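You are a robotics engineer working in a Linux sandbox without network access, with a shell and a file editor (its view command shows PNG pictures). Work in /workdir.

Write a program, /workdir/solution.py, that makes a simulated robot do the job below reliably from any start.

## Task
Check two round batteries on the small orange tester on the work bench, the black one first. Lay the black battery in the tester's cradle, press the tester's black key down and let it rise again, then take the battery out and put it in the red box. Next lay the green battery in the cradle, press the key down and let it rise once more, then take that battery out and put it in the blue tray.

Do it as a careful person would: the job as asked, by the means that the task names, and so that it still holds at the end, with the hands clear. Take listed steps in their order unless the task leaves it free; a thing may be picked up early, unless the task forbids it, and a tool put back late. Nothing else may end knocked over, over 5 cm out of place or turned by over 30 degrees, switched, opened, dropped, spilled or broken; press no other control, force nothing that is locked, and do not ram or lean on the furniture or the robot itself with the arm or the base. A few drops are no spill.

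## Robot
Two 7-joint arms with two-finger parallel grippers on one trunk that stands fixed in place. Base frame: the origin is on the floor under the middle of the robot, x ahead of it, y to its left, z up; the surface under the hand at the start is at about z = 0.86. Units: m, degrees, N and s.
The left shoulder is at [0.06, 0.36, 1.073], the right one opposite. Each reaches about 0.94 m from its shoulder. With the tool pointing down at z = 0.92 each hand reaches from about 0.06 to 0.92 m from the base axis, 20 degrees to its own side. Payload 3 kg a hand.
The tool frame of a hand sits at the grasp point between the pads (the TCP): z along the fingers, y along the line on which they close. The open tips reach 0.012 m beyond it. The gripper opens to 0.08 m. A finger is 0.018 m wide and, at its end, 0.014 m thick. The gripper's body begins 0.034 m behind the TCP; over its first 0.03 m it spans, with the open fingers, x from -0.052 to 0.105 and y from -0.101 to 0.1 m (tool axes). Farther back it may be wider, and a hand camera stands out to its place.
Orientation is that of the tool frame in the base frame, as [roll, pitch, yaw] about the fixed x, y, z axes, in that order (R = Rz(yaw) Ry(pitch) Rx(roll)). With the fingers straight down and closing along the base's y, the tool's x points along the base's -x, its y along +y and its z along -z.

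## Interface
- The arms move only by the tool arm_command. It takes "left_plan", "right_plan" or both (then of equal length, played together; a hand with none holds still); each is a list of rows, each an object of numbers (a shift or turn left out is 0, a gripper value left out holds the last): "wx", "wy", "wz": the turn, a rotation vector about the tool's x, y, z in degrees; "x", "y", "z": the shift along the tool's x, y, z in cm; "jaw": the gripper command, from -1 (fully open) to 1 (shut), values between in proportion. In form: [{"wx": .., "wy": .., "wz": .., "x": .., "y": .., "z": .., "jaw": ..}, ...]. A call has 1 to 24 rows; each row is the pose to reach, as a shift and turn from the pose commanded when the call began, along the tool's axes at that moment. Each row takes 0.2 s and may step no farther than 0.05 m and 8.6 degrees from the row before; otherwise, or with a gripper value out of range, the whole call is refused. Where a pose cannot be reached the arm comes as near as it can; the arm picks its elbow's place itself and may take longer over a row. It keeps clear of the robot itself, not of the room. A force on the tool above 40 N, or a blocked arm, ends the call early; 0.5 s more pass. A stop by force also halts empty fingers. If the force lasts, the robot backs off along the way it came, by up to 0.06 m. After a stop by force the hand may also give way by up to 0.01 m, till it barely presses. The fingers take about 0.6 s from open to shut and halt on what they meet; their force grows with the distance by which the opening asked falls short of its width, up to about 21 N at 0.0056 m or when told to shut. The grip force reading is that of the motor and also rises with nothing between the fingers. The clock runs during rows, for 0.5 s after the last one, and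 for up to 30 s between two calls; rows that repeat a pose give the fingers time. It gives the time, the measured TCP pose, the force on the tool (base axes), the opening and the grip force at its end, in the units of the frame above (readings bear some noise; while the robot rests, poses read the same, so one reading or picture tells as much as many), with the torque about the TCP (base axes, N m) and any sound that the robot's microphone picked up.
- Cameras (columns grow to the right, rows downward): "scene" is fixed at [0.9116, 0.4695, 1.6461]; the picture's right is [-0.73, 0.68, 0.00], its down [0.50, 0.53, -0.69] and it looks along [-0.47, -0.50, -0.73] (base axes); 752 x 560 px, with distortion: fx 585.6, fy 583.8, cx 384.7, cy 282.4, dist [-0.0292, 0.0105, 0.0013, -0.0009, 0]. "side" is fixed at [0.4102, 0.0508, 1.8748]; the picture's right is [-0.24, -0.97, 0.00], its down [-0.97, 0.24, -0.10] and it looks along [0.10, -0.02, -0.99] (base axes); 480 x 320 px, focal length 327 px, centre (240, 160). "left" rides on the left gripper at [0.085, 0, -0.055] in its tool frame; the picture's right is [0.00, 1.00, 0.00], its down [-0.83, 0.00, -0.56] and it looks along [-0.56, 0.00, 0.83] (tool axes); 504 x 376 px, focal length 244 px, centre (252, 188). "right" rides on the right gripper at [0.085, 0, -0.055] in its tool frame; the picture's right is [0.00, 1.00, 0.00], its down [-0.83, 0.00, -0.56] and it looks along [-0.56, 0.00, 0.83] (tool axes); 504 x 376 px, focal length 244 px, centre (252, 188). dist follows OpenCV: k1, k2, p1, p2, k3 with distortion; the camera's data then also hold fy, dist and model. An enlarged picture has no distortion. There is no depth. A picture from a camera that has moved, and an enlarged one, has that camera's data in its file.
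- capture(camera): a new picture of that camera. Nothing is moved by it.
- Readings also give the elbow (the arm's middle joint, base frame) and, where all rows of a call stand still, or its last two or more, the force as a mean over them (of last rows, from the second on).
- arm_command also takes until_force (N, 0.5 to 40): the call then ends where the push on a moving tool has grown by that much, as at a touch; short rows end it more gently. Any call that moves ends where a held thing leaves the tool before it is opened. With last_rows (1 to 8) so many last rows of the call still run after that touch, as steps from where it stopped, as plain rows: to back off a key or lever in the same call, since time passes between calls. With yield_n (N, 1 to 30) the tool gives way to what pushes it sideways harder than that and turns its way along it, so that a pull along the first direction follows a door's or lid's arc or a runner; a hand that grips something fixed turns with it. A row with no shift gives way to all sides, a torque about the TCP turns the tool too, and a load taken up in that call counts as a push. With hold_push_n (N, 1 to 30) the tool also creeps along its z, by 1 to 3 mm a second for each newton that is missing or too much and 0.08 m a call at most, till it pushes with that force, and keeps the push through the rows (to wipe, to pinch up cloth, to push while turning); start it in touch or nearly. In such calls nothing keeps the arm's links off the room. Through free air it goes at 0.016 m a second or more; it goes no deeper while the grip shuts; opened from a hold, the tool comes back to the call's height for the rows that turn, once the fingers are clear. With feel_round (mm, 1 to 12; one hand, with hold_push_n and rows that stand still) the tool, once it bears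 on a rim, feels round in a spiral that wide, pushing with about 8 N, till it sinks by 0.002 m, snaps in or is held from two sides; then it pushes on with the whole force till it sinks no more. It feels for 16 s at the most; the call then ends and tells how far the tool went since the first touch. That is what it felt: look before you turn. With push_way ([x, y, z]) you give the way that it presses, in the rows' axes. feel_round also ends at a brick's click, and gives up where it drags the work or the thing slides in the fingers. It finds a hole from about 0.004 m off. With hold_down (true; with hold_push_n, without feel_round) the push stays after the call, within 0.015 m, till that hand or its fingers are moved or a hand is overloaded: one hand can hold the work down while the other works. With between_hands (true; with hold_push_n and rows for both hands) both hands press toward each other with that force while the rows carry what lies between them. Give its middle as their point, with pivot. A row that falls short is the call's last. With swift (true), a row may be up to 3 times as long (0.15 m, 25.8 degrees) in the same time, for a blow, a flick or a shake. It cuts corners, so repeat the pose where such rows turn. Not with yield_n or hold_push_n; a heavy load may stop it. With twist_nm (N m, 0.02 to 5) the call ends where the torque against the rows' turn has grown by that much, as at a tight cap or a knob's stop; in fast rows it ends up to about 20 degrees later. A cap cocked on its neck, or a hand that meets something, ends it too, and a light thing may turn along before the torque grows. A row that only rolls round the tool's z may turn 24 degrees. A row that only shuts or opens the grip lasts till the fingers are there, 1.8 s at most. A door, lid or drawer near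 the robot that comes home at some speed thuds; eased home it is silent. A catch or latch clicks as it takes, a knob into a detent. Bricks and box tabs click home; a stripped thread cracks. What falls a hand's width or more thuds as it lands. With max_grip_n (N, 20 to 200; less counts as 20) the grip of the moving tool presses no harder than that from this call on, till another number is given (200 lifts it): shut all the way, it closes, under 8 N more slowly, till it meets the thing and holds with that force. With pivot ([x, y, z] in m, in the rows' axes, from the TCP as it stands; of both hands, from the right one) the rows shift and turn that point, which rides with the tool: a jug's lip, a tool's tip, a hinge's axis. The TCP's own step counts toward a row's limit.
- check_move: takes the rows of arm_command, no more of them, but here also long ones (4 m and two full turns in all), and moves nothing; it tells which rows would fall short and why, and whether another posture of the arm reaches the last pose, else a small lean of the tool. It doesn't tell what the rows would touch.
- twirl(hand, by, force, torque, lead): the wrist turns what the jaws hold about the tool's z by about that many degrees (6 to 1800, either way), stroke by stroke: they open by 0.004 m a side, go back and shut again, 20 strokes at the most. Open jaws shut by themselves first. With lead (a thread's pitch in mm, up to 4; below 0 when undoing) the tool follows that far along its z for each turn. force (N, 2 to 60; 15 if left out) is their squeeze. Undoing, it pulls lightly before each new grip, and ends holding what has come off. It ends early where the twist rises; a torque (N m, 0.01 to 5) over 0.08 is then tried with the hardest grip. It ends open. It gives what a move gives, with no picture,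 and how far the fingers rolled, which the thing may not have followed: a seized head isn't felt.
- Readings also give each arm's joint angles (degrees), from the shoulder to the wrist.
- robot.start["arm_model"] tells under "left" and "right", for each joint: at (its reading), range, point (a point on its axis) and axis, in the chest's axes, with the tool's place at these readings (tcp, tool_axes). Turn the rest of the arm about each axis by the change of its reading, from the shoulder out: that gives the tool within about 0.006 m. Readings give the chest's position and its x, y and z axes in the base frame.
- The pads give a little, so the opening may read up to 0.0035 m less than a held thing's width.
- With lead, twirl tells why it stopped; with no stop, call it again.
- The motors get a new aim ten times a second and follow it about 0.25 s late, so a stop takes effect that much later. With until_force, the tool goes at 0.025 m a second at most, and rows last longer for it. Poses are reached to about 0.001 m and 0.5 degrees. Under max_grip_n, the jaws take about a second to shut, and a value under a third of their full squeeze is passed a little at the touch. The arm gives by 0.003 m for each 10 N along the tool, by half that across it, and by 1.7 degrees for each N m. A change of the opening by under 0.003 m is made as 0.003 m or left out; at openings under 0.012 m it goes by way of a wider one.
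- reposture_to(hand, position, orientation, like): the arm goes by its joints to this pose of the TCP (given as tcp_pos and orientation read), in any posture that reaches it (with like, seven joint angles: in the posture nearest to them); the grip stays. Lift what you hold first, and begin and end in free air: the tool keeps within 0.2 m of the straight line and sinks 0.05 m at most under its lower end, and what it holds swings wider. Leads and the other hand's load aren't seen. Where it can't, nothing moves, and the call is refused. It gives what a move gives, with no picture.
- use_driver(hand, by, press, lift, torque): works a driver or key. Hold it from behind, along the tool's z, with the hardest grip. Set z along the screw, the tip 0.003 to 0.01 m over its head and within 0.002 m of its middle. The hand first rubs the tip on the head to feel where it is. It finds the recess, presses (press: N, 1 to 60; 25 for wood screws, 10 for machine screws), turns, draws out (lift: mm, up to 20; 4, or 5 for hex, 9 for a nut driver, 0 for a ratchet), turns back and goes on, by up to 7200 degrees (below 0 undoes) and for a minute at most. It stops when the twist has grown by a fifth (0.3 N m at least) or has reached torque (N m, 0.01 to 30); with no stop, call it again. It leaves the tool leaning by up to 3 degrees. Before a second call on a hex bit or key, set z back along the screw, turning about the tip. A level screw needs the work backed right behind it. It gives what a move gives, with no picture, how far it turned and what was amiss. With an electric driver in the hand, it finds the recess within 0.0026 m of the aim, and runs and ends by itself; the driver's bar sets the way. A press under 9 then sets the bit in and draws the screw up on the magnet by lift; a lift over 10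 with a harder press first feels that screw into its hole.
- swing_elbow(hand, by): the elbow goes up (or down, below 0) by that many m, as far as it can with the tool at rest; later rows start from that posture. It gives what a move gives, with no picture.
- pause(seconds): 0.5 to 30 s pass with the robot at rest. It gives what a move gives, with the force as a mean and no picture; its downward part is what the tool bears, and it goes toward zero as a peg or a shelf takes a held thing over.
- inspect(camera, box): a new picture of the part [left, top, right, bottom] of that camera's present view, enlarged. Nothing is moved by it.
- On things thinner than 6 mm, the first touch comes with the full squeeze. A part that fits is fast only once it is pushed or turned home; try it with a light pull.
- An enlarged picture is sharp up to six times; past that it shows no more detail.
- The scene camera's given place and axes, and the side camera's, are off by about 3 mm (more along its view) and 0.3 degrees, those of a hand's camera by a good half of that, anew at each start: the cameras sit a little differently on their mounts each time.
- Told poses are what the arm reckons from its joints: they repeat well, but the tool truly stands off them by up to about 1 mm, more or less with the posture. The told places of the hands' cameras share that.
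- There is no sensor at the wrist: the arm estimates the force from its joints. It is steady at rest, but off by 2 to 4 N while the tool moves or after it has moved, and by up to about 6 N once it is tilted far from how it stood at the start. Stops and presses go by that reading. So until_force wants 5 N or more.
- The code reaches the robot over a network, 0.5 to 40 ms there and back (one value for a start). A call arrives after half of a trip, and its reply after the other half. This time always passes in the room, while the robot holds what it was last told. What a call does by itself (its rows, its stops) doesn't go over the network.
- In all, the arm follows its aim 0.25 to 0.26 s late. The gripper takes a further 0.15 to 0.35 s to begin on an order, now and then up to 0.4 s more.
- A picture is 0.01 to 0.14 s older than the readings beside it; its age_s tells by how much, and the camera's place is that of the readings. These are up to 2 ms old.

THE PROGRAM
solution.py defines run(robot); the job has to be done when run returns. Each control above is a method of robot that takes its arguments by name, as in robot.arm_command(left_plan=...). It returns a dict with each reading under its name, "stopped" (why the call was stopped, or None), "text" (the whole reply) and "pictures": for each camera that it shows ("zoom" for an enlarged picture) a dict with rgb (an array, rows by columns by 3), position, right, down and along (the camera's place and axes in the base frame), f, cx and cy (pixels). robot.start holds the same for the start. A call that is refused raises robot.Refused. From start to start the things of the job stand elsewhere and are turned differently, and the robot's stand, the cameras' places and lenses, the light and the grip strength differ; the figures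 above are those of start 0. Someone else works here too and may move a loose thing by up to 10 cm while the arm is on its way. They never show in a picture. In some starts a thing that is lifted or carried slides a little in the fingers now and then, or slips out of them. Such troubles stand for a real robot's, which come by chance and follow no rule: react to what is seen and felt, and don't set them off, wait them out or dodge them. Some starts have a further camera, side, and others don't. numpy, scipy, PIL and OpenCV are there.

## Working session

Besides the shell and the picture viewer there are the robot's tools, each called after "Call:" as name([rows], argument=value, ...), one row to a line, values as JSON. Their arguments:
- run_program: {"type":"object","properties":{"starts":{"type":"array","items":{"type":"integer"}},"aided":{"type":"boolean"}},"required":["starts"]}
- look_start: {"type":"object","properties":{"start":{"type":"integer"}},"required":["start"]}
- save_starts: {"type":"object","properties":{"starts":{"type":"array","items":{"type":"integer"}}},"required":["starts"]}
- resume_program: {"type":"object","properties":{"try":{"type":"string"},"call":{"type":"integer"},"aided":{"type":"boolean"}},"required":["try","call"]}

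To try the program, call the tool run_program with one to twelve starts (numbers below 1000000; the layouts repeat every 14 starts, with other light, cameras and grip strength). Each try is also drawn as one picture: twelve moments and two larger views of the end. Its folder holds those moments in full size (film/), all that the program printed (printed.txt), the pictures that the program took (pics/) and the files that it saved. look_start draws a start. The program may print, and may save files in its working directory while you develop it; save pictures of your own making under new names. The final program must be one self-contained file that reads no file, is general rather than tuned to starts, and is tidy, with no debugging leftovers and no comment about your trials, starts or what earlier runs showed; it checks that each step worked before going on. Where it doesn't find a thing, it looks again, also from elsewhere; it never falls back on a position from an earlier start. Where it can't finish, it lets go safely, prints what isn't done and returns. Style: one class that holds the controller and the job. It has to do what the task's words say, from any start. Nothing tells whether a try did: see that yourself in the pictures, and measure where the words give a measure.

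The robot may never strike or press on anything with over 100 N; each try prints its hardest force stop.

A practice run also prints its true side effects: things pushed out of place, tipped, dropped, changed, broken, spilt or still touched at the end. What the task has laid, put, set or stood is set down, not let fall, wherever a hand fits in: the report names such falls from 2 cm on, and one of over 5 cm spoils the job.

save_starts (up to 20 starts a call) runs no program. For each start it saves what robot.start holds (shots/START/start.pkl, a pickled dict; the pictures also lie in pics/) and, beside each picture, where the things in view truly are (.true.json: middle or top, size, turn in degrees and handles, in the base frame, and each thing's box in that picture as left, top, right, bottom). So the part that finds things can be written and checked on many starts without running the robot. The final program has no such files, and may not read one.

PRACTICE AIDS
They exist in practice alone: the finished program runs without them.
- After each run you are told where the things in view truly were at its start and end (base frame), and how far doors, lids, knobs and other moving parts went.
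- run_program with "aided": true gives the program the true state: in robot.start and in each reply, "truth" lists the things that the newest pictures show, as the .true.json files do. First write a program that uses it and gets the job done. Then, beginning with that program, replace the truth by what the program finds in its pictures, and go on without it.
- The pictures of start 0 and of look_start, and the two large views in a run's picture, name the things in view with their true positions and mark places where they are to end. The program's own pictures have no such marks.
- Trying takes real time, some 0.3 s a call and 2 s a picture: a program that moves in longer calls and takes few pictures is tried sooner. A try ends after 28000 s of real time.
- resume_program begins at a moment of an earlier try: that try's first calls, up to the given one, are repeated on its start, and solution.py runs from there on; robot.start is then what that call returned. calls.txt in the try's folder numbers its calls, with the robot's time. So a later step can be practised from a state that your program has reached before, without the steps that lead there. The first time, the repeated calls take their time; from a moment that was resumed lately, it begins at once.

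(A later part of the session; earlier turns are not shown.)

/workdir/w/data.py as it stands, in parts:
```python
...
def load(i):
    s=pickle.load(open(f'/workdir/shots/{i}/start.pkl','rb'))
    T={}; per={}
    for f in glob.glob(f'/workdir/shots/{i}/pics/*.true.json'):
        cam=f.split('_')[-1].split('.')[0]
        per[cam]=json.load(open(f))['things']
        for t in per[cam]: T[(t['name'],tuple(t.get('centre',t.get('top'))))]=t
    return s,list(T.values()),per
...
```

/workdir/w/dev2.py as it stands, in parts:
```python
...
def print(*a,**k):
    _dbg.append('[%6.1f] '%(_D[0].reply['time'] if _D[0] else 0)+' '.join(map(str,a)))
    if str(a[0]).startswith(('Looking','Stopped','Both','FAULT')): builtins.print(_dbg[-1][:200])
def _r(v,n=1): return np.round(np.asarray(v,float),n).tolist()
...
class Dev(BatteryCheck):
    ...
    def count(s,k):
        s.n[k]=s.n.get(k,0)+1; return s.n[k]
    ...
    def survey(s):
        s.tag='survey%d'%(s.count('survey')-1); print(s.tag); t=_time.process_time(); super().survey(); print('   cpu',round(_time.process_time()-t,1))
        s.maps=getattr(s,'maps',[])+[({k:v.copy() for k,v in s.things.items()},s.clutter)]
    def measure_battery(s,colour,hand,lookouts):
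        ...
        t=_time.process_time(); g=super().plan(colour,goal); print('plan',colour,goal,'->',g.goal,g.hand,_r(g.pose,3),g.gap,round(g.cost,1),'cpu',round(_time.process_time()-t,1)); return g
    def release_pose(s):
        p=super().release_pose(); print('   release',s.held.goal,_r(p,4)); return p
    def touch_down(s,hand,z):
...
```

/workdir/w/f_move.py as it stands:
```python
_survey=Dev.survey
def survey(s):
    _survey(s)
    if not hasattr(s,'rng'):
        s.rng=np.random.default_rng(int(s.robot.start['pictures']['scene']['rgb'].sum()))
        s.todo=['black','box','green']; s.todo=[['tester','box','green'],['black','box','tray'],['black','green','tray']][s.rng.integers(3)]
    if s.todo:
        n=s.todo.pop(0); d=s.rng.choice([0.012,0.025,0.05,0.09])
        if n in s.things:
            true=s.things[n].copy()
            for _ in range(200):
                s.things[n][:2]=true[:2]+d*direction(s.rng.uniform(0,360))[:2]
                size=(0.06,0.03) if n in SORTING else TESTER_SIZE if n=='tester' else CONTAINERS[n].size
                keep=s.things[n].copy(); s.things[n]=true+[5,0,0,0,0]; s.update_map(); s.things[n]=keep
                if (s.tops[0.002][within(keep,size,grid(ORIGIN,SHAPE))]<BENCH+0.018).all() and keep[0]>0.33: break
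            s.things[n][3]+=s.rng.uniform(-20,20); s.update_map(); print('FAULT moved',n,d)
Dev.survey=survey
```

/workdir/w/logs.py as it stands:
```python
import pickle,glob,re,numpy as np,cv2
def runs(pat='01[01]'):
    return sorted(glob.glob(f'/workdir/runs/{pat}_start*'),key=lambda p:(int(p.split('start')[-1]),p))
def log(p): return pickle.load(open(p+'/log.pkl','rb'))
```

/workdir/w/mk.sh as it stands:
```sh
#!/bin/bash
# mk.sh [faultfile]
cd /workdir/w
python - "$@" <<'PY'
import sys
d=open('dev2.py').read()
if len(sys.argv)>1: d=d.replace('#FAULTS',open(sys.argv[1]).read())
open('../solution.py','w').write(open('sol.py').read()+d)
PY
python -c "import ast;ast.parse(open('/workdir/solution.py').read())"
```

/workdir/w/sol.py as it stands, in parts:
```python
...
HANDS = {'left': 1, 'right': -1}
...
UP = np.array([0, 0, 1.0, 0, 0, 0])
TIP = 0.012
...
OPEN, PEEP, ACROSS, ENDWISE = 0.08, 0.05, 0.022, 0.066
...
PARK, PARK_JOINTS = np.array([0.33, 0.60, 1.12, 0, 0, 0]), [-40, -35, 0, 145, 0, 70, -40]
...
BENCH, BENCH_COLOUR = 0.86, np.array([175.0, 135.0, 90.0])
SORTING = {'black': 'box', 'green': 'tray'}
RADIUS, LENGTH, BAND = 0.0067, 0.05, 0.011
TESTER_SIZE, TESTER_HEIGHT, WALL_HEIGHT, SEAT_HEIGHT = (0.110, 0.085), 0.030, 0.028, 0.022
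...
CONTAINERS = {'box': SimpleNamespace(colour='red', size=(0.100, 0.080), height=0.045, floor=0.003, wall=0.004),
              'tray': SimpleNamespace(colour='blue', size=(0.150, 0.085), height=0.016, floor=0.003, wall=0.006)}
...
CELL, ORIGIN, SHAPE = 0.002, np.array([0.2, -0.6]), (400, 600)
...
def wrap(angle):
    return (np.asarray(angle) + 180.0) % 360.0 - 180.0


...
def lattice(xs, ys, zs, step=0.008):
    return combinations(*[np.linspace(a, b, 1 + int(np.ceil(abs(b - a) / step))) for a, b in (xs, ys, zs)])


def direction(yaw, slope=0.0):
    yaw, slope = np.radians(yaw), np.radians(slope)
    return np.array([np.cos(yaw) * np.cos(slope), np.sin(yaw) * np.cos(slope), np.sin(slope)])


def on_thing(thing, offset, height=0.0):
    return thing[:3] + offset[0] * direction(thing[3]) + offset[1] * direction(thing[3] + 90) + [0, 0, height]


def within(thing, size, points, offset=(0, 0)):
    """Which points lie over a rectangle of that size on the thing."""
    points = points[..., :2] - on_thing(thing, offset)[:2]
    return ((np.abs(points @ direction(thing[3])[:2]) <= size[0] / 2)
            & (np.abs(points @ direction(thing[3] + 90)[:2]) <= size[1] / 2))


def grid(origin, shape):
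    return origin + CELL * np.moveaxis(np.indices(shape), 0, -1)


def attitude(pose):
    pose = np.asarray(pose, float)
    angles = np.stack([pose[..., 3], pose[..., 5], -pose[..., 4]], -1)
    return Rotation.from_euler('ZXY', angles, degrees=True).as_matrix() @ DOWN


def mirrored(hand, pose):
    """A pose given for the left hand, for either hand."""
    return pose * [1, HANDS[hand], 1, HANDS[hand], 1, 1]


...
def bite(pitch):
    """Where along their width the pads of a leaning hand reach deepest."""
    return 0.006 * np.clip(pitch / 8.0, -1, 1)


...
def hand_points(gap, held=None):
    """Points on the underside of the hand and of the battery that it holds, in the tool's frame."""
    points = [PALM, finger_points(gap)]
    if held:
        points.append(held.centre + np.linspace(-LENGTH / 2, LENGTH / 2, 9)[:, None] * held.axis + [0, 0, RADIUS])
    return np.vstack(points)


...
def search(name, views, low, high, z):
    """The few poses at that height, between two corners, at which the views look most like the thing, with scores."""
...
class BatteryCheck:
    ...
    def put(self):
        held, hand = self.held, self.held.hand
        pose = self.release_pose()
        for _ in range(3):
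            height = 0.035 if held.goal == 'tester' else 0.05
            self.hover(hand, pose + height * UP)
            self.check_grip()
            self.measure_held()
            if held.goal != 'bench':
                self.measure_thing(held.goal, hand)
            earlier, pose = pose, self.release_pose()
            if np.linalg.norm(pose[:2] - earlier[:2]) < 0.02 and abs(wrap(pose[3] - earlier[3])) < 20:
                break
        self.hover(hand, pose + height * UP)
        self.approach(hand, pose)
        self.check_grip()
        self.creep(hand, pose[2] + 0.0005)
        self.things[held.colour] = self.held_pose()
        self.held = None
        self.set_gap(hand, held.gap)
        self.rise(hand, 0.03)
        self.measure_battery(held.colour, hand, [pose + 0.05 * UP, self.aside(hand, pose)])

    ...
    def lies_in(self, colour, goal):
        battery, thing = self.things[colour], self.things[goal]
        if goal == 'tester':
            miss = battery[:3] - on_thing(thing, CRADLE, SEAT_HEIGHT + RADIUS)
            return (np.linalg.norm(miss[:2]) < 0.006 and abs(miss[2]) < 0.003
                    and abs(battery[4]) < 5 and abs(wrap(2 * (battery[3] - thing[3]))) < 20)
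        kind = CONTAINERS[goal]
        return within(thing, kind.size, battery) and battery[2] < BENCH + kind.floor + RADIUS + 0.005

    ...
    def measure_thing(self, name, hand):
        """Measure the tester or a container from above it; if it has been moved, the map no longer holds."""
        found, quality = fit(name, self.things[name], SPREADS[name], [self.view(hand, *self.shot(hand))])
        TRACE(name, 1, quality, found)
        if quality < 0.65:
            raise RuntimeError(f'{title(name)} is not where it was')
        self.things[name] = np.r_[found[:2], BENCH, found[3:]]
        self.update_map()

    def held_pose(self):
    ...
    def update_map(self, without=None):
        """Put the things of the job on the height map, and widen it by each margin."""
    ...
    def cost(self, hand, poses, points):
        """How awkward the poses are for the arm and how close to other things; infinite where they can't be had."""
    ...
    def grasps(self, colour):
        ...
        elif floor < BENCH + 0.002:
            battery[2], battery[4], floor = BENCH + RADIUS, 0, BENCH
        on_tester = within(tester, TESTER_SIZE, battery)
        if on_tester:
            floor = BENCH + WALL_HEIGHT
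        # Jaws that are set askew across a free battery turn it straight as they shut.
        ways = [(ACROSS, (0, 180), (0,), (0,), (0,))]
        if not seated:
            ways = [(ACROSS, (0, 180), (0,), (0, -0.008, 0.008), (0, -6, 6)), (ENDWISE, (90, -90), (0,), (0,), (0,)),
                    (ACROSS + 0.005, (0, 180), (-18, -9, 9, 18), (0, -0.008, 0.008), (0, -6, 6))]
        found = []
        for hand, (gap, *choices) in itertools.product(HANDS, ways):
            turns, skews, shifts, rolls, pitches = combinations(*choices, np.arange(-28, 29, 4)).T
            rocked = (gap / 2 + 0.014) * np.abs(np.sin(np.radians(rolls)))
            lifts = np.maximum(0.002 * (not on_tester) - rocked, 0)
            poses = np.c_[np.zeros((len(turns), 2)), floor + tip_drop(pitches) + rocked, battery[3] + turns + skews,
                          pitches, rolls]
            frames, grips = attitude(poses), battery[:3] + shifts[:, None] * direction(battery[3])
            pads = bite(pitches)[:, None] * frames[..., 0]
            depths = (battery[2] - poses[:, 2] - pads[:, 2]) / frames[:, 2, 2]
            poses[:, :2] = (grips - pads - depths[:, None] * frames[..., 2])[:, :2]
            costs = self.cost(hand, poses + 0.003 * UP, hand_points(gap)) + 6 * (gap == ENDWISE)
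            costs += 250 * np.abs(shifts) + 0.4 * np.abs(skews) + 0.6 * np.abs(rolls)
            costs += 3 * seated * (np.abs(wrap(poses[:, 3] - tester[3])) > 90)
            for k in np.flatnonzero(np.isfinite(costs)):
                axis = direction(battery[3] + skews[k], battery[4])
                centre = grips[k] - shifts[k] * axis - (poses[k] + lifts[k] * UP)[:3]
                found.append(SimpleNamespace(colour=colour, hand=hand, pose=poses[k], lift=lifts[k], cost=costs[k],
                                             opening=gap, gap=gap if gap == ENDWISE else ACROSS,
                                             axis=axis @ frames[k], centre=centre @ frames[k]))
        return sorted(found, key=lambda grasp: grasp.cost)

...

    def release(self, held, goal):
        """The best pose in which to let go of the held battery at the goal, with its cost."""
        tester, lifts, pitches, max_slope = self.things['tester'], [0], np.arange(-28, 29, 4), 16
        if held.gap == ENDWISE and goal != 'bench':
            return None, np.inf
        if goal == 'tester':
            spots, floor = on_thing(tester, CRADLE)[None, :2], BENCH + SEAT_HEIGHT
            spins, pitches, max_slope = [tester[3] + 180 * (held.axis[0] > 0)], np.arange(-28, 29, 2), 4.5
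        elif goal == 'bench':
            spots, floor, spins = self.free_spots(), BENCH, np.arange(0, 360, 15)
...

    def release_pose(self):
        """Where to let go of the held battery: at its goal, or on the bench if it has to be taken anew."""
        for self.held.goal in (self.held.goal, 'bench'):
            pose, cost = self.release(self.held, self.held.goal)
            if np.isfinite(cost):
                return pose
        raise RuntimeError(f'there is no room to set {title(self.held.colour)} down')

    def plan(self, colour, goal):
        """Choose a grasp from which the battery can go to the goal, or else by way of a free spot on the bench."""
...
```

```bash
cd /workdir && python - <<'EOF'
import re,glob,numpy as np
rows=[]
for f in sorted(glob.glob('runs/0*/dbg.txt')):
    for l in open(f):
        m=re.search(r'in hand (\[.*?\]) -> (\[.*?\]) gap (\S+)',l)
        if m: rows.append((f,eval(m[1]),eval(m[2]),float(m[3])))
d=np.array([r[2][2]-r[1][2] for r in rows]); z=np.array([r[1][2] for r in rows])
print(len(rows),'cradle',(z>9).sum(),np.percentile(d[z>9],[0,5,50,95,100]),'bench',np.percentile(d[z<=9],[0,5,50,95,100]))
for r,x in zip(rows,d):
    if abs(x)>1.5: print(r)
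EOF
grep -h "left the tool" runs/*/dbg.txt runs/*/printed.txt | cut -c1-110 | sort -u | head; grep -h "see held" runs/0[12]*/dbg.txt | sed 's/.*q //' | tr -d '[],' | awk '{ if ($6>3||$6<-3) print }'
```

```text
152 cradle 76 [-0.7  -0.2   0.5   2.25  2.8 ] bench [-1.    -0.5    0.4    2.225  2.9  ]
('runs/015_start0/dbg.txt', [0.0, 0.0, 11.3], [0.7, -0.0, 13.0], 0.0125)
('runs/016_start44/dbg.txt', [0.0, 0.0, 7.3], [-0.3, -0.1, 8.9], 0.0124)
('runs/016_start47/dbg.txt', [-6.3, 0.0, 7.6], [-6.2, -0.0, 10.4], 0.0123)
('runs/016_start47/dbg.txt', [6.0, 0.0, 11.7], [5.5, 0.0, 13.4], 0.0123)
('runs/016_start49/dbg.txt', [0.0, 0.0, 7.3], [0.5, -0.1, 9.0], 0.0125)
('runs/016_start50/dbg.txt', [0.0, 0.0, 7.3], [0.2, 0.0, 9.5], 0.0122)
('runs/016_start53/dbg.txt', [6.0, -0.0, 11.7], [5.6, -0.0, 14.4], 0.0121)
('runs/016_start53/dbg.txt', [6.3, -0.0, 7.6], [6.6, -0.1, 9.5], 0.0121)
('runs/016_start53/dbg.txt', [6.0, 0.0, 11.9], [5.9, -0.0, 14.1], 0.0119)
('runs/016_start54/dbg.txt', [0.0, 0.0, 11.3], [-0.7, 0.0, 13.9], 0.0122)
('runs/016_start54/dbg.txt', [0.0, 0.0, 7.3], [0.4, 0.1, 9.9], 0.0122)
('runs/016_start55/dbg.txt', [0.0, 0.0, 7.3], [-0.2, -0.0, 9.6], 0.0121)
('runs/017_start58/dbg.txt', [0.0, 0.0, 11.3], [-0.3, 0.1, 12.9], 0.0121)
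('runs/017_start58/dbg.txt', [0.0, 0.0, 7.3], [-0.3, -0.0, 8.9], 0.0122)
('runs/017_start60/dbg.txt', [6.0, -0.0, 11.7], [5.8, -0.1, 14.5], 0.0119)
('runs/020_start69/dbg.txt', [0.0, 0.0, 7.3], [-0.1, -0.1, 9.5], 0.0122)
('runs/020_start69/dbg.txt', [0.0, 0.0, 7.3], [0.3, -0.0, 9.2], 0.0122)
('runs/029_start70/dbg.txt', [0.0, 0.0, 7.3], [0.8, -0.0, 10.2], 0.0119)
('runs/029_start73/dbg.txt', [3.0, -0.0, 11.7], [2.9, 0.0, 14.1], 0.0122)
('runs/029_start77/dbg.txt', [3.0, 0.0, 11.7], [1.9, 0.0, 13.4], 0.0123)
[ 343.1]    FORCE [1.2, 1.2, -0.1] stopped in row 13 (right hand): the held thing left the tool; the commanded
[ 343.1] Looking again because the right arm stopped (stopped in row 13 (right hand): the held thing left the 
[ 400.0]    FORCE [-2.9, 0.5, 1.0] stopped in row 5 (left hand): the held thing left the tool; the commanded p
0.76 0.8 -0.3 -0.6 -0.1 -8.5
0.69 -0.4 -0.4 -0.3 -0.1 -8.3
0.77 0.2 -0.8 0.8 -0.2 -8.2
0.71 0.3 -0.5 -0.4 0.3 -7.5
0.72 0.2 -0.7 0.3 0.4 -7.5
0.73 -0.3 1.0 0.3 0.0 -8.1
0.74 0.4 -0.2 0.3 -0.4 -11.9
0.86 1.4 -0.5 -1.1 0.2 4.5
0.70 -0.1 0.6 0.0 -0.5 -11.9
0.77 -0.3 -0.0 -0.0 -1.8 -3.1
0.80 0.1 -0.2 -0.1 0.3 -4.0
0.67 0.5 -0.8 0.4 0.2 4.7
0.86 0.5 -0.6 -1.1 -0.2 -4.1
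0.88 0.4 0.2 -0.1 0.5 3.2
0.79 1.0 -0.1 -0.8 -0.0 -4.1
0.75 -0.4 -0.3 0.4 -0.2 5.4
0.87 0.3 -0.4 -0.1 0.1 -4.4
0.89 1.4 -0.2 -0.4 0.2 -4.0
0.80 -0.4 0.6 1.5 0.3 -3.2
0.78 1.2 0.1 -0.7 -0.0 -4.0
0.73 1.2 -0.5 -1.0 -0.6 3.4
0.91 0.8 0.1 -1.6 0.5 -3.8
0.84 0.2 0.2 -1.0 0.3 3.6
```

```bash
cd /workdir && for f in runs/017*/dbg.txt runs/029*/dbg.txt; do echo -n "$f: "; grep -E "release|gap 0.022" $f | awk '{ if ($0 ~ /release/) {sub(/.*release /,""); gsub(/[\[\],]/,""); printf "%s(%.0f,%.0f,%.1f,%.0f,%.0f) ", substr($1,1,3),$2*1000,$3*1000,$4*1000,$5%360,$6} else printf "| " }' | sed 's/tes([^)]*) //g'; echo; done
```

```text
runs/017_start54/dbg.txt: ben(540,-40,874.0,75,0) ben(540,-41,874.2,75,0) | box(591,-275,883.2,82,0) box(592,-274,884.0,68,0) | | tra(670,64,881.0,60,0) tra(670,65,881.1,60,0) | 
runs/017_start56/dbg.txt: | box(450,-90,881.6,319,4) box(449,-92,883.5,319,0) | | tra(670,157,881.0,300,0) tra(670,157,881.1,300,0) | 
runs/017_start57/dbg.txt: ben(585,-61,877.0,165,20) ben(584,-20,877.9,180,16) ben(584,-61,876.9,165,20) ben(584,-61,876.7,165,20) | | box(517,-224,882.1,87,8) box(519,-222,884.6,57,4) box(520,-223,885.0,57,4) | | tra(672,113,882.1,75,8) tra(671,113,882.6,75,8) | 
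runs/017_start58/dbg.txt: | box(588,-138,882.7,56,4) box(589,-137,882.9,56,0) | | tra(669,65,881.0,60,0) tra(669,59,881.5,60,0) | 
runs/017_start59/dbg.txt: | box(471,-221,882.1,321,8) box(473,-218,882.8,21,8) box(473,-220,882.9,351,8) box(473,-218,882.9,21,8) | | tra(672,112,882.1,60,8) tra(671,111,885.8,60,16) | 
runs/017_start60/dbg.txt: | box(534,-303,882.1,7,8) box(534,-300,884.3,52,4) box(533,-301,883.2,37,8) | | tra(673,111,882.1,60,8) tra(673,114,885.4,60,0) | 
runs/017_start61/dbg.txt: | box(483,-68,882.1,45,8) box(482,-67,884.0,75,4) box(481,-67,884.2,75,4) | | tra(673,112,882.1,60,8) tra(671,113,882.2,75,8) | 
runs/017_start62/dbg.txt: | box(681,-1,884.1,330,8) box(682,-1,884.9,330,8) | | tra(722,164,883.4,315,20) tra(722,163,883.6,314,20) | 
runs/029_start70/dbg.txt: | box(449,-90,883.2,319,0) box(449,-90,883.0,319,4) | | tra(632,266,881.6,280,-4) ben(579,40,879.2,345,-4) ben(579,40,879.3,345,-4) | tra(670,158,877.0,300,0) tra(670,158,877.5,300,0) | 
runs/029_start72/dbg.txt: | box(589,-138,881.0,56,0) box(589,-137,882.1,56,0) | | tra(670,65,881.0,60,0) tra(670,66,881.5,60,0) | 
runs/029_start73/dbg.txt: | box(471,-222,882.1,321,8) box(465,-219,883.6,171,8) box(470,-219,883.7,351,8) box(473,-219,884.9,6,4) | | tra(713,174,881.6,1,4) ben(583,-1,881.7,345,0) 
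runs/029_start75/dbg.txt: | box(483,-68,882.1,45,8) box(481,-67,883.1,75,8) box(482,-68,883.5,45,8) box(481,-68,885.2,75,4) | | tra(672,112,882.1,60,8) tra(672,113,882.9,60,8) | 
runs/029_start77/dbg.txt: | box(564,-243,883.2,60,0) box(564,-244,883.2,45,4) | | tra(670,65,881.0,60,0) tra(670,65,881.2,60,0) | 
runs/029_start78/dbg.txt: | box(629,-186,883.2,5,0) box(629,-186,883.7,6,0) | | tra(620,114,881.0,60,0) tra(620,116,881.2,60,0) | 
```

```bash
cd /workdir && python - <<'EOF'
p='w/sol.py'; s=open(p).read()
def rep(a,b):
    global s
    assert s.count(a)==1,(s.count(a),a)
    s=s.replace(a,b)
rep("earlier, pose = pose, self.release_pose()","earlier, pose = pose, self.release_pose(near=pose)")
rep('''    def release(self, held, goal):
        """The best pose in which to let go of the held battery at the goal, with its cost."""''','''    def release(self, held, goal, near=None):
        """The best pose in which to let go of the held battery at the goal, with its cost; rather one near that given."""''')
rep('''        if goal == 'tester':
            costs += 3 * (held.axis[0] > 0)
''','''        if near is not None:
            costs += 0.04 * np.abs(wrap(poses[:, 3] - near[3])) + 40 * np.linalg.norm(poses[:, :2] - near[:2], axis=1)
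        if goal == 'tester':
            costs += 3 * (held.axis[0] > 0)
''')
rep("    def release_pose(self):","    def release_pose(self, near=None):")
rep("pose, cost = self.release(self.held, self.held.goal)","pose, cost = self.release(self.held, self.held.goal, near)")
rep('''        """Measure the tester or a container from above it; if it has been moved, the map no longer holds."""''',
    '''        """Measure the tester or a container from above it; if it has been moved, it may be anywhere close by."""''')
rep('''        if quality < 0.65:
            raise''','''        if quality < 0.65:
            close_by = within(self.things[name], (0.3, 0.28), grid(ORIGIN, SHAPE))
            self.clutter[close_by] = np.maximum(self.clutter[close_by], CONTAINERS['box'].height)
            self.update_map()
            raise''')
open(p,'w').write(s)
p='w/dev2.py'; s=open(p).read()
rep("def release_pose(s):\n        p=super().release_pose()","def release_pose(s,near=None):\n        p=super().release_pose(near)")
rep("s.things.items()},s.clutter)]","s.things.items()},s.clutter.copy())]")
open(p,'w').write(s)
EOF
cat > w/t4.py <<'EOF'
from off import *
import sys
rng=np.random.default_rng(int(sys.argv[1]))
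def mk():
    start={h+k:v for h in HANDS for k,v in (('_orientation',[180,0,180]),('_tcp_pos',[0.5,0.2*HANDS[h],1.1]),('_finger_gap',0.08))}
    b=BatteryCheck(SimpleNamespace(start=start,Refused=KeyError))
    for h in HANDS: b.pose[h]=mirrored(h,PARK)
    return b
dirs=sorted(glob.glob('/workdir/runs/015_*')+glob.glob('/workdir/runs/016_*'))
cells=grid(ORIGIN,SHAPE); res=[]
for d in dirs[int(sys.argv[2])::2]:
    things,clutter=pickle.load(open(d+'/maps.pkl','rb'))[0]
    b=mk(); b.clutter=clutter; out=[]
    for colour in SORTING:
        for k in range(int(sys.argv[3])):
            b.things={n:v.copy() for n,v in things.items()}
            b.update_map(without=colour); top=b.tops[0.002].copy()
            for _ in range(300):
                p=things[colour].copy(); p[:2]+=(k>0)*rng.uniform(0.03,0.1)*direction(rng.uniform(0,360))[:2]; p[3]+=(k>0)*rng.uniform(-40,40)
                if k==0 or ((top[within(p,(0.06,0.024),cells)]<BENCH+0.002).all() and p[0]>0.31): break
            b.things[colour]=p; t=time.process_time()
            try: g=b.plan(colour,'tester'); r=g.goal[0]+g.hand[0]
            except RuntimeError: r='NO'; print('  no room',d[-8:],colour,p)
            out.append(r); res.append((r,time.process_time()-t))
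    print(d[-11:],' '.join(out),flush=True)
print('fail',np.mean([r=='NO' for r,_ in res]),'cpu max',max(t for _,t in res))
EOF
cd w; (OMP_NUM_THREADS=1 python t4.py 1 0 14 > /tmp/a.txt & OMP_NUM_THREADS=1 python t4.py 2 1 14 > /tmp/b.txt; wait); cat /tmp/a.txt /tmp/b.txt
```

```text
/015_start0 tl tl tl tl tl tl tl tl tl tl tl tl tl tl tl tl tl tl tl tl tl tr tl tl tl tl tr tl
016_start44 tr tr tr tr tr tr tr tr tr tr tr tr tr tr tr tr tr tr tr tr tr tr tr tr tr tr tr tr
016_start46 tr tr tr tl tl tr tr tl tl tl tr tr tr tl tr tr tr tr tr tr tr tr tr tr tr tr tr tr
016_start48 tl tl tl tl tl tl tl tl tl tl tl tl tl tl tl tl tl tl tl tl tl tl tl tl tl tl tl tl
016_start50 tr tr tr tr tr tr tr tl tr tr tr tr tr tl tr tr tr tr tr tr tr tr tr tr tr tr tr tr
016_start52 tl tl tl tl tl tl tl tl tl tl tl tl tl tl tr tr tr tr tr tr tr tr tr tl tr tr tr tr
016_start54 br br tr tl br tr tr br tr tl br br tr br tr tr tr tr tr tr tr tr tr tr tr tr tr tr
fail 0.0 cpu max 0.6488982800000045
  no room 5_start1 black [  0.89  -0.     0.87 207.78   0.61]
  no room 5_start1 black [  0.92  -0.03   0.87 240.42   0.61]
  no room 5_start1 black [  0.87   0.04   0.87 213.46   0.61]
  no room 5_start1 black [  0.9   -0.06   0.87 247.82   0.61]
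  no room 5_start1 black [  0.89  -0.04   0.87 223.45   0.61]
  no room 5_start1 black [  0.91   0.03   0.87 194.14   0.61]
  no room 5_start1 black [  0.88  -0.05   0.87 240.16   0.61]
  no room 5_start1 black [  0.89  -0.05   0.87 234.88   0.61]
  no room 5_start1 black [  0.88  -0.01   0.87 241.94   0.61]
  no room 5_start1 black [  0.9   -0.05   0.87 252.59   0.61]
  no room 5_start1 black [  0.9   -0.03   0.87 233.14   0.61]
/015_start1 br NO br NO NO NO NO NO NO br NO NO NO NO tl tl tl tl tl tl tl tl tl tr tr tl tl tl
016_start45 tr tr tr tr tr tr tr tr tr tr tr tr tr tr tl tl tl tl tr tl tr tr tl tr tr tl tr tl
  no room _start47 black [  0.73  -0.07   0.87 161.63  -0.49]
016_start47 tr tl tl tr tr tl tl tr br br tr tl NO tr tr tr tr tl tr tr tr tr tr tr tl tr tl tl
  no room _start49 black [ 0.64 -0.24  0.87 63.89 -1.73]
016_start49 tr tr tr tr tr NO tr tr tr tr tr tr tr tr tr tr tr tr tr tl tr tr tl tl tr tr tr tl
016_start51 tr tr tr tr tl tr tr tr tr tr tl tr tr tr tr tr tl tl tl tr tr tr tl tl tl tr tr tr
016_start53 tr br tr br tr br tl tl tl tr tl tr tr br tr tr tr tr tr tr tl tl tr tr tr tr tr tr
016_start55 bl tl tl tl tl tr tl tl tr tr tr br tr tr tl tr tr tr tr tr tr tr tr tr tr tr tr tl
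fail 0.0663265306122449 cpu max 1.6988462189999964
```

```bash
cd /workdir && cat > w/t5.py <<'EOF'
from off import *
import sys
rng=np.random.default_rng(int(sys.argv[1]))
def mk():
    start={h+k:v for h in HANDS for k,v in (('_orientation',[180,0,180]),('_tcp_pos',[0.5,0.2*HANDS[h],1.1]),('_finger_gap',0.08))}
    b=BatteryCheck(SimpleNamespace(start=start,Refused=KeyError))
    for h in HANDS: b.pose[h]=mirrored(h,PARK)
    return b
dirs=sorted(glob.glob('/workdir/runs/015_*')+glob.glob('/workdir/runs/016_*'))
cells=grid(ORIGIN,SHAPE); res={}
for d in dirs[int(sys.argv[2])::2]:
    things,clutter=pickle.load(open(d+'/maps.pkl','rb'))[0]
    b=mk(); b.clutter=clutter; colour='green'
    for name,size in (('tester',TESTER_SIZE),('box',CONTAINERS['box'].size),('tray',CONTAINERS['tray'].size)):
      for side in range(4):
        for gap in (0.0005,0.008):
            b.things={n:v.copy() for n,v in things.items() if n!='black'}
            T=things[name]; out=(size[side%2]/2+RADIUS+gap); along=rng.uniform(-0.5,0.5)*(size[1-side%2]-0.03)
            p=np.r_[T[:3]+out*direction(T[3]+90*side)+along*direction(T[3]+90*side+90),T[3]+90*side+90,0]; p[2]=BENCH+RADIUS
            if p[0]>0.8 or (clutter[within(p,(0.06,0.024),cells)]>0).any(): continue
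            if any(within(things[n],np.add(s_,0.03),p) for n,s_ in (('tester',TESTER_SIZE),('box',CONTAINERS['box'].size),('tray',CONTAINERS['tray'].size)) if n!=name): continue
            b.things[colour]=p
            try: g=b.plan(colour,'tester'); r='E' if g.gap==ENDWISE else 'a'
            except RuntimeError: r='-'
            res.setdefault((name,gap),[]).append(r)
    # in the tray's free end, and in the box
    for k in range(4):
        b.things={n:v.copy() for n,v in things.items() if n!='black'}
        T=things['tray']; s=np.sign(direction(T[3])[1])
        p=np.r_[on_thing(T,(-s*rng.uniform(0.02,0.062),rng.uniform(-0.008,0.008)),0.003+RADIUS),T[3]+90+rng.uniform(-10,10),0]
        b.things[colour]=p
        try: g=b.plan(colour,'tester'); r='E' if g.gap==ENDWISE else 'a'
        except RuntimeError: r='-'
        res.setdefault(('in tray',0),[]).append(r)
for k,v in res.items(): print(k,''.join(v))
EOF
cd w; (OMP_NUM_THREADS=1 python t5.py 1 0 > /tmp/a.txt & OMP_NUM_THREADS=1 python t5.py 2 1 > /tmp/b.txt; wait); cat /tmp/a.txt /tmp/b.txt
```

```text
('tester', 0.0005) ----E------E---E--E
('tester', 0.008) EEEEEE-EE-EEEEEEEEEE
('box', 0.0005) aaaaaaaaaaaaaaaaaaaaaaa
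('box', 0.008) EEEEEEEEE-EE-EE-EE-EEE
('tray', 0.0005) EEEEEEEEEEEEEEEEEEEEEEEEEEEE
('tray', 0.008) EEEEEEEEEEEEEEEEEEEEEEEEEEE-
('in tray', 0) --a--------a---a--aa--------
('tester', 0.0005) EE-E------E---------E-
('tester', 0.008) EEEEEEEEEEEE-E-EEEEEE
('box', 0.0005) aaaaaaaaaaaaaaaaaaaa-aa
('box', 0.008) EEEEEEEEEEEEEEE-EEEEEEEE
('tray', 0.0005) EEEEEEEEEEEEEEEEEEEEEEEEEEEE
('tray', 0.008) EEEEEEEE-EEEEEEEEEEEEEEEEEEE
('in tray', 0) --------a----aa--a----------
```

```bash
cd /workdir && python - <<'EOF'
p='w/sol.py'; s=open(p).read()
def rep(a,b):
    global s
    assert s.count(a)==1,(s.count(a),a)
    s=s.replace(a,b)
rep('''            ways = [(ACROSS, (0, 180), (0,), (0, -0.008, 0.008), (0, -6, 6)), (ENDWISE, (90, -90), (0,), (0,), (0,)),
                    (ACROSS + 0.005, (0, 180), (-18, -9, 9, 18), (0, -0.008, 0.008), (0, -6, 6))]
''','''            ways = [(ACROSS, (0, 180), (0,), (0, -0.008, 0.008), (0, -6, 6)),
                    (ACROSS + 0.005, (0, 180), (-18, -9, 9, 18), (0, -0.008, 0.008), (0, -6, 6)),
                    (ENDWISE, (90, -90), (0,), (0, -0.0055, 0.0055), (0,))]
''')
rep('''            frames, grips = attitude(poses), battery[:3] + shifts[:, None] * direction(battery[3])
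''','''            frames, grips = attitude(poses), battery[:3] + (shifts * direction(battery[3] + turns, 0 * turns)).T
''')
rep('''            costs = self.cost(hand, poses + 0.003 * UP, hand_points(gap)) + 6 * (gap == ENDWISE)
''','''            swept = lattice((-0.009, 0.009), (-gap / 2, gap / 2), (TIP, TIP))
            costs = self.cost(hand, poses + 0.003 * UP, np.vstack([hand_points(gap), swept])) + 6 * (gap == ENDWISE)
''')
rep('''                centre = grips[k] - shifts[k] * axis - (poses[k] + lifts[k] * UP)[:3]
''','''                centre = grips[k] - shifts[k] * direction(poses[k, 3]) - (poses[k] + lifts[k] * UP)[:3]
''')
open(p,'w').write(s)
EOF
cd w; (OMP_NUM_THREADS=1 python t5.py 1 0 > /tmp/a.txt & OMP_NUM_THREADS=1 python t5.py 2 1 > /tmp/b.txt; wait); cat /tmp/a.txt /tmp/b.txt;  (OMP_NUM_THREADS=1 python t4.py 1 0 6 > /tmp/a.txt & OMP_NUM_THREADS=1 python t4.py 2 1 6 > /tmp/b.txt; wait); cat /tmp/a.txt /tmp/b.txt
```

```text
('tester', 0.0005) EEEEEEEEE-EEEE-EEEE
('tester', 0.008) EEEEEEEEE-EEEEEEEEEE
('box', 0.0005) E-EEEE-EE-EEE-EE---E---
('box', 0.008) EEEEEEEEE-EE-EE-EE-EEE
('tray', 0.0005) EEEEEEEEEEEEEEEEEEEEEEEEEEEE
('tray', 0.008) EEEEEEEEEEEEEEEEEEEEEEEEEEEE
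('in tray', 0) --a--------a---a--aa--------
('tester', 0.0005) EE-EEEEEEEEE-EEE--EEE-
('tester', 0.008) EEEEEEEEEEEE-E-EEEEEE
('box', 0.0005) EEE-E---E-EE--E-EEEEE--
('box', 0.008) EEEEEEEEEEEEEEE-EEEEEEEE
('tray', 0.0005) EEEEEEEEEEEEEEEEEEEEEEEEEEEE
('tray', 0.008) EEEEEEEE-EEEEEEEEEEEEEEEEEEE
('in tray', 0) --------a----aa--a----------
/015_start0 tl tl tl tl tl tl tl tl tl tl tr tr
016_start44 tr tr tr tr tr tr tr tr tr tr tr tr
016_start46 tr tr tr tr tr tr tr tr tr tr tr tr
016_start48 tl tl tl tl tl tl tl tl tl tl tr tl
016_start50 tr tl tr tr tr tr tr tr tr tr tr tr
016_start52 tl tl tl tl tl tl tr tr tr tr tl tr
016_start54 br tr br tr br tr tr tr tr tr tr tr
fail 0.0 cpu max 0.9480459099999976
  no room 5_start1 black [  0.89  -0.     0.87 207.78   0.61]
  no room 5_start1 black [  0.92  -0.03   0.87 240.42   0.61]
  no room 5_start1 black [  0.87   0.04   0.87 213.46   0.61]
  no room 5_start1 black [  0.9   -0.06   0.87 247.82   0.61]
/015_start1 br NO br NO NO NO tl tr tl tl tl tl
016_start45 tr tr tr tr tr tr tl tr tl tr tr tl
016_start47 tr tr tl tr tl tr tr tr tr tr tr tr
016_start49 tr tr tr tr tr tr tr tr tr tr tr tr
016_start51 tr tr tr tr tr tr tr tr tr tl tr tr
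016_start53 tr br tr tr br tr tr tr tr tl tl tr
016_start55 bl tl tr tl tr tr tl tr tr tr tr tr
fail 0.047619047619047616 cpu max 1.5837993190000006
```

```bash
cd /workdir && python - <<'EOF'
s=open('w/f_move.py').read()
s=s.replace("s.todo=[['tester','box','green'],['black','box','tray'],['black','green','tray']][s.rng.integers(3)]","s.todo=['tester','box','tray']").replace("[0.012,0.025,0.05,0.09]","[0.012,0.025,0.05,0.09] if n=='tray' else [0.02,0.05,0.09]")
s+='''
_grasps=Dev.grasps
def grasps(s,colour):
    G=_grasps(s,colour)
    if s.count('g'+colour)<=2:
        E=[g for g in G if g.gap==ENDWISE and abs(g.pose[4])>=8 and abs(g.centre[0]-bite(g.pose[4]))>0.003]
        if E: print('FAULT endwise',_r(E[0].centre*1e3),E[0].pose[4]); return E
    return G
Dev.grasps=grasps
'''
open('w/f_move2.py','w').write(s)
EOF
bash w/mk.sh f_move2.py
```

```text
(no output)
```

Call:
run_program(starts=[74,76,79], aided=true)

```text
start 74: the program ran to its end; ended at 697 s after 390 calls; force stops 0; side effects: none; picture: runs/030_start74/film.png
truly, at the start (base frame, m): battery middle [0.489, -0.077, 0.867], turned 153.0 degrees; battery tester cradle top [0.765, 0.008, 0.882], turned -98.0 degrees; battery test button middle [0.765, -0.032, 0.888], slid to -0.0 (shut 0.0, open 0.003); spent battery box middle [0.53, -0.304, 0.882], turned 127.0 degrees; rechargeable battery middle [0.403, 0.069, 0.867], turned 120.0 degrees; battery tray top [0.67, 0.15, 0.863], turned -90.0 degrees; rechargeable battery middle [0.67, 0.15, 0.87], turned -177.0 degrees; rechargeable battery middle [0.67, 0.195, 0.87], turned -174.0 degrees; battery tray middle [0.67, 0.15, 0.868], turned -90.0 degrees; soap scrap middle [0.66, -0.34, 0.868], turned 98.0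 degrees; soap scrap middle [0.66, -0.39, 0.868], turned 90.0 degrees; soap scrap dish middle [0.66, -0.39, 0.867], turned -87.0 degrees; soap scrap middle [0.66, -0.44, 0.868], turned 82.0 degrees; baby soother middle [0.71, 0.285, 0.878], turned 110.0 degrees; toothbrush middle [0.63, 0.352, 0.867], turned 94.0 degrees; uv steriliser start button middle [0.797, 0.275, 0.934], slid to -0.0 (shut 0.0, open 0.003)
truly, at the end (base frame, m): battery middle [0.53, -0.304, 0.87], turned 52.0 degrees; battery tester cradle top [0.765, 0.01, 0.882], turned -98.0 degrees; battery test button middle [0.766, -0.03, 0.888], slid to -0.0 (shut 0.0, open 0.003); spent battery box middle [0.53, -0.304, 0.882], turned 127.0 degrees; rechargeable battery middle [0.671, 0.115, 0.87], turned -60.0 degrees; battery tray top [0.67, 0.15, 0.863], turned -90.0 degrees; reading glasses middle [0.65, 0.55, 0.868], turned 98.0 degrees; nine-volt battery middle [0.65, 0.71, 0.868], turned -100.0 degrees; torch switch middle [0.691, -0.711, 0.904], slid to -0.0 (shut 0.0, open 0.012); soap scrap middle [0.66, -0.44, 0.868], turned 82.0 degrees; torch crank middle [0.69, -0.776, 0.917], turned to 0.0 degrees (shut 0.0, open 360.0)
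truly, parts that move: battery test button slides from 0 (shut) to 3 (open) mm: -0 at the start, -0 to 3 on the way, -0 at the end; uv steriliser start button slides from 0 (shut) to 3 (open) mm: -0 at the start, -0 to -0 on the way, -0 at the end; torch switch slides from 0 (shut) to 12 (open) mm: -0 at the start, -0 to -0 on the way, -0 at the end; bench inner left top drawer slides from 0 (shut) to 347 (open) mm: 0 at the start, 0 to 0 on the way, 0 at the end; ultrasonic cleaner start button slides from 0 (shut) to 3 (open) mm: -0 at the start, -0 to -0 on the way, -0 at the end; uv steriliser lid turns from 0 (shut) to 105 (open) degrees: -0 at the start, -0 to -0 on the way, -0 at the end; label word dial turns from -60 (shut) to 60 (open) degrees: -0 at the start, -0 to -0 on the way, -0 at the end; print button slides from 0 (shut) to 3 (open) mm: -0 at the start, -0 to -0 on the way, -0 at the end
[  56.3] FAULT moved tester 0.05
[  56.3] FAULT endwise [0.8, 0.0, 8.4] 8.0
[  74.0] FAULT endwise [-0.8, -0.0, 8.4] -8.0
[ 132.7] Looking again because the tester is not where it was.
[ 205.6] FAULT moved box 0.05
[ 302.1] Looking again because the box is not where it was.
[ 376.6] FAULT moved tray 0.05
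[ 431.4] FAULT endwise [-0.8, -0.0, 8.4] -8.0
[ 442.6] FAULT endwise [-0.8, -0.0, 8.4] -8.0
[ 563.1] Looking again because the tray is not where it was.
[ 691.7] Both batteries are checked and put away.

start 76: the program ran to its end; ended at 673 s after 392 calls; force stops 0; side effects: none; picture: runs/030_start76/film.png
truly, at the start (base frame, m): battery middle [0.482, -0.05, 0.867], turned -129.0 degrees; battery tester cradle top [0.815, 0.058, 0.882], turned -98.0 degrees; battery test button middle [0.815, 0.018, 0.888], slid to -0.0 (shut 0.0, open 0.003); spent battery box middle [0.677, 0.001, 0.882], turned -90.0 degrees; rechargeable battery middle [0.431, 0.065, 0.867], turned -23.0 degrees; battery tray top [0.72, 0.2, 0.863], turned -90.0 degrees; soap scrap middle [0.71, -0.29, 0.868], turned 98.0 degrees; print button middle [0.85, -0.168, 0.919], slid to -0.0 (shut 0.0, open 0.003); soap scrap middle [0.71, -0.34, 0.868], turned 90.0 degrees; soap scrap dish middle [0.71, -0.34, 0.867], turned -87.0 degrees; label word dial middle [0.858, -0.104, 0.927], turned to -0.0 degrees (shut -60.0, open 60.0); rechargeable battery middle [0.72, 0.245, 0.87], turned -174.0 degrees; rechargeable battery middle [0.72, 0.2, 0.87], turned -177.0 degrees; battery tray middle [0.72, 0.2, 0.868], turned -90.0 degrees; soap scrap middle [0.71, -0.39, 0.868], turned 82.0 degrees; tape cassette middle [0.82, -0.285, 0.87], turned -90.0 degrees
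truly, at the end (base frame, m): battery middle [0.678, 0.001, 0.87], turned -30.0 degrees; battery tester cradle top [0.815, 0.058, 0.882], turned -98.0 degrees; battery test button middle [0.815, 0.018, 0.888], slid to -0.0 (shut 0.0, open 0.003); spent battery box middle [0.677, 0.001, 0.882], turned -90.0 degrees; rechargeable battery middle [0.721, 0.165, 0.87], turned -60.0 degrees; battery tray top [0.72, 0.2, 0.863], turned -90.0 degrees; reading glasses middle [0.7, 0.6, 0.868], turned 98.0 degrees
truly, parts that move: battery test button slides from 0 (shut) to 3 (open) mm: -0 at the start, -0 to 3 on the way, -0 at the end; print button slides from 0 (shut) to 3 (open) mm: -0 at the start, -0 to -0 on the way, -0 at the end; label word dial turns from -60 (shut) to 60 (open) degrees: -0 at the start, -0 to -0 on the way, -0 at the end; uv steriliser start button slides from 0 (shut) to 3 (open) mm: -0 at the start, -0 to -0 on the way, -0 at the end; uv steriliser lid turns from 0 (shut) to 105 (open) degrees: -0 at the start, -0 to -0 on the way, -0 at the end; label printer lid turns from 0 (shut) to 105 (open) degrees: -0 at the start, -0 to -0 on the way, -0 at the end; press ram slides from 0 (shut) to 80 (open) mm: -0 at the start, -0 to -0 on the way, -0 at the end; torch switch slides from 0 (shut) to 12 (open) mm: -0 at the start, -0 to -0 on the way, -0 at the end
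[  56.2] FAULT moved tester 0.09
[  56.2] FAULT endwise [-0.8, 0.0, 8.4] -8.0
[  75.2] FAULT endwise [-0.8, 0.0, 8.4] -8.0
[ 141.0] Looking again because the tester is not where it was.
[ 215.0] FAULT moved box 0.09
[ 302.0] Looking again because the box is not where it was.
[ 374.7] FAULT moved tray 0.025
[ 427.9] FAULT endwise [-0.8, -0.0, 8.4] -8.0
[ 435.4] FAULT endwise [-0.8, 0.0, 8.4] -8.0
[ 541.2] Looking again because the tray is not where it was.
[ 667.7] Both batteries are checked and put away.

start 79: the program ran to its end; ended at 544 s after 326 calls; force stops 0; side effects: none; picture: runs/030_start79/film.png
truly, at the start (base frame, m): battery middle [0.43, -0.164, 0.867], turned 47.0 degrees; battery tester cradle top [0.715, 0.008, 0.882], turned -98.0 degrees; battery test button middle [0.715, -0.032, 0.888], slid to -0.0 (shut 0.0, open 0.003); spent battery box middle [0.584, -0.102, 0.882], turned -89.0 degrees; rechargeable battery middle [0.469, 0.25, 0.867], turned 47.0 degrees; battery tray top [0.62, 0.15, 0.863], turned -90.0 degrees; label word dial middle [0.758, -0.154, 0.927], turned to -0.0 degrees (shut -60.0, open 60.0); print button middle [0.75, -0.218, 0.919], slid to -0.0 (shut 0.0, open 0.003); label printer lid middle [0.848, -0.18, 0.923], turned to -0.0 degrees (shut 0.0, open 105.0); label printer middle [0.81, -0.167, 0.889], turned -90.0 degrees; uv steriliser start button middle [0.747, 0.275, 0.934], slid to -0.0 (shut 0.0, open 0.003); toothbrush middle [0.58, 0.352, 0.867], turned 94.0 degrees; rechargeable battery middle [0.62, 0.195, 0.87], turned -174.0 degrees; baby soother middle [0.66, 0.285, 0.878], turned 110.0 degrees; rechargeable battery middle [0.62, 0.15, 0.87], turned -177.0 degrees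; tape cassette middle [0.72, -0.335, 0.87], turned -90.0 degrees
truly, at the end (base frame, m): battery middle [0.583, -0.103, 0.87], turned 30.0 degrees; battery tester cradle top [0.715, 0.008, 0.882], turned -98.0 degrees; battery test button middle [0.715, -0.032, 0.888], slid to -0.0 (shut 0.0, open 0.003); spent battery box middle [0.584, -0.102, 0.882], turned -89.0 degrees; rechargeable battery middle [0.62, 0.106, 0.87], turned -59.0 degrees; battery tray top [0.62, 0.15, 0.863], turned -90.0 degrees; torch switch middle [0.641, -0.71, 0.904], slid to -0.0 (shut 0.0, open 0.012); soap scrap middle [0.61, -0.44, 0.868], turned 82.0 degrees; torch crank middle [0.641, -0.776, 0.917], turned to 0.0 degrees (shut 0.0, open 360.0); toothbrush middle [0.58, 0.352, 0.867], turned 94.0 degrees; wind-up torch middle [0.658, -0.742, 0.883], turned -75.0 degrees; soap scrap middle [0.61, -0.39, 0.868], turned 90.0 degrees; soap scrap dish middle [0.61, -0.39, 0.867], turned -87.0 degrees; bench far right top drawer middle [0.475, -0.62, 0.706], slid to 0.0 (shut 0.0, open 0.347)
truly, parts that move: battery test button slides from 0 (shut) to 3 (open) mm: -0 at the start, -0 to 3 on the way, -0 at the end; label word dial turns from -60 (shut) to 60 (open) degrees: -0 at the start, -0 to -0 on the way, -0 at the end; print button slides from 0 (shut) to 3 (open) mm: -0 at the start, -0 to -0 on the way, -0 at the end; label printer lid turns from 0 (shut) to 105 (open) degrees: -0 at the start, -0 to -0 on the way, -0 at the end; uv steriliser start button slides from 0 (shut) to 3 (open) mm: -0 at the start, -0 to -0 on the way, -0 at the end; uv steriliser lid turns from 0 (shut) to 105 (open) degrees: -0 at the start, -0 to -0 on the way, -0 at the end; ultrasonic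 cleaner start button slides from 0 (shut) to 3 (open) mm: -0 at the start, -0 to -0 on the way, -0 at the end; press ram slides from 0 (shut) to 80 (open) mm: -0 at the start, -0 to -0 on the way, -0 at the end
[  56.1] FAULT moved tester 0.02
[  56.1] FAULT endwise [-0.8, 0.0, 8.4] -8.0
[  73.2] FAULT endwise [-0.8, 0.0, 8.4] -8.0
[ 125.1] Looking again because the tester is not where it was.
[ 195.6] FAULT moved box 0.09
[ 279.6] Looking again because the box is not where it was.
[ 352.7] FAULT moved tray 0.012
[ 404.0] FAULT endwise [-11.7, 0.0, 6.9] -8.0
[ 411.4] FAULT endwise [-11.7, -0.0, 6.9] -8.0
[ 538.8] Both batteries are checked and put away.
```

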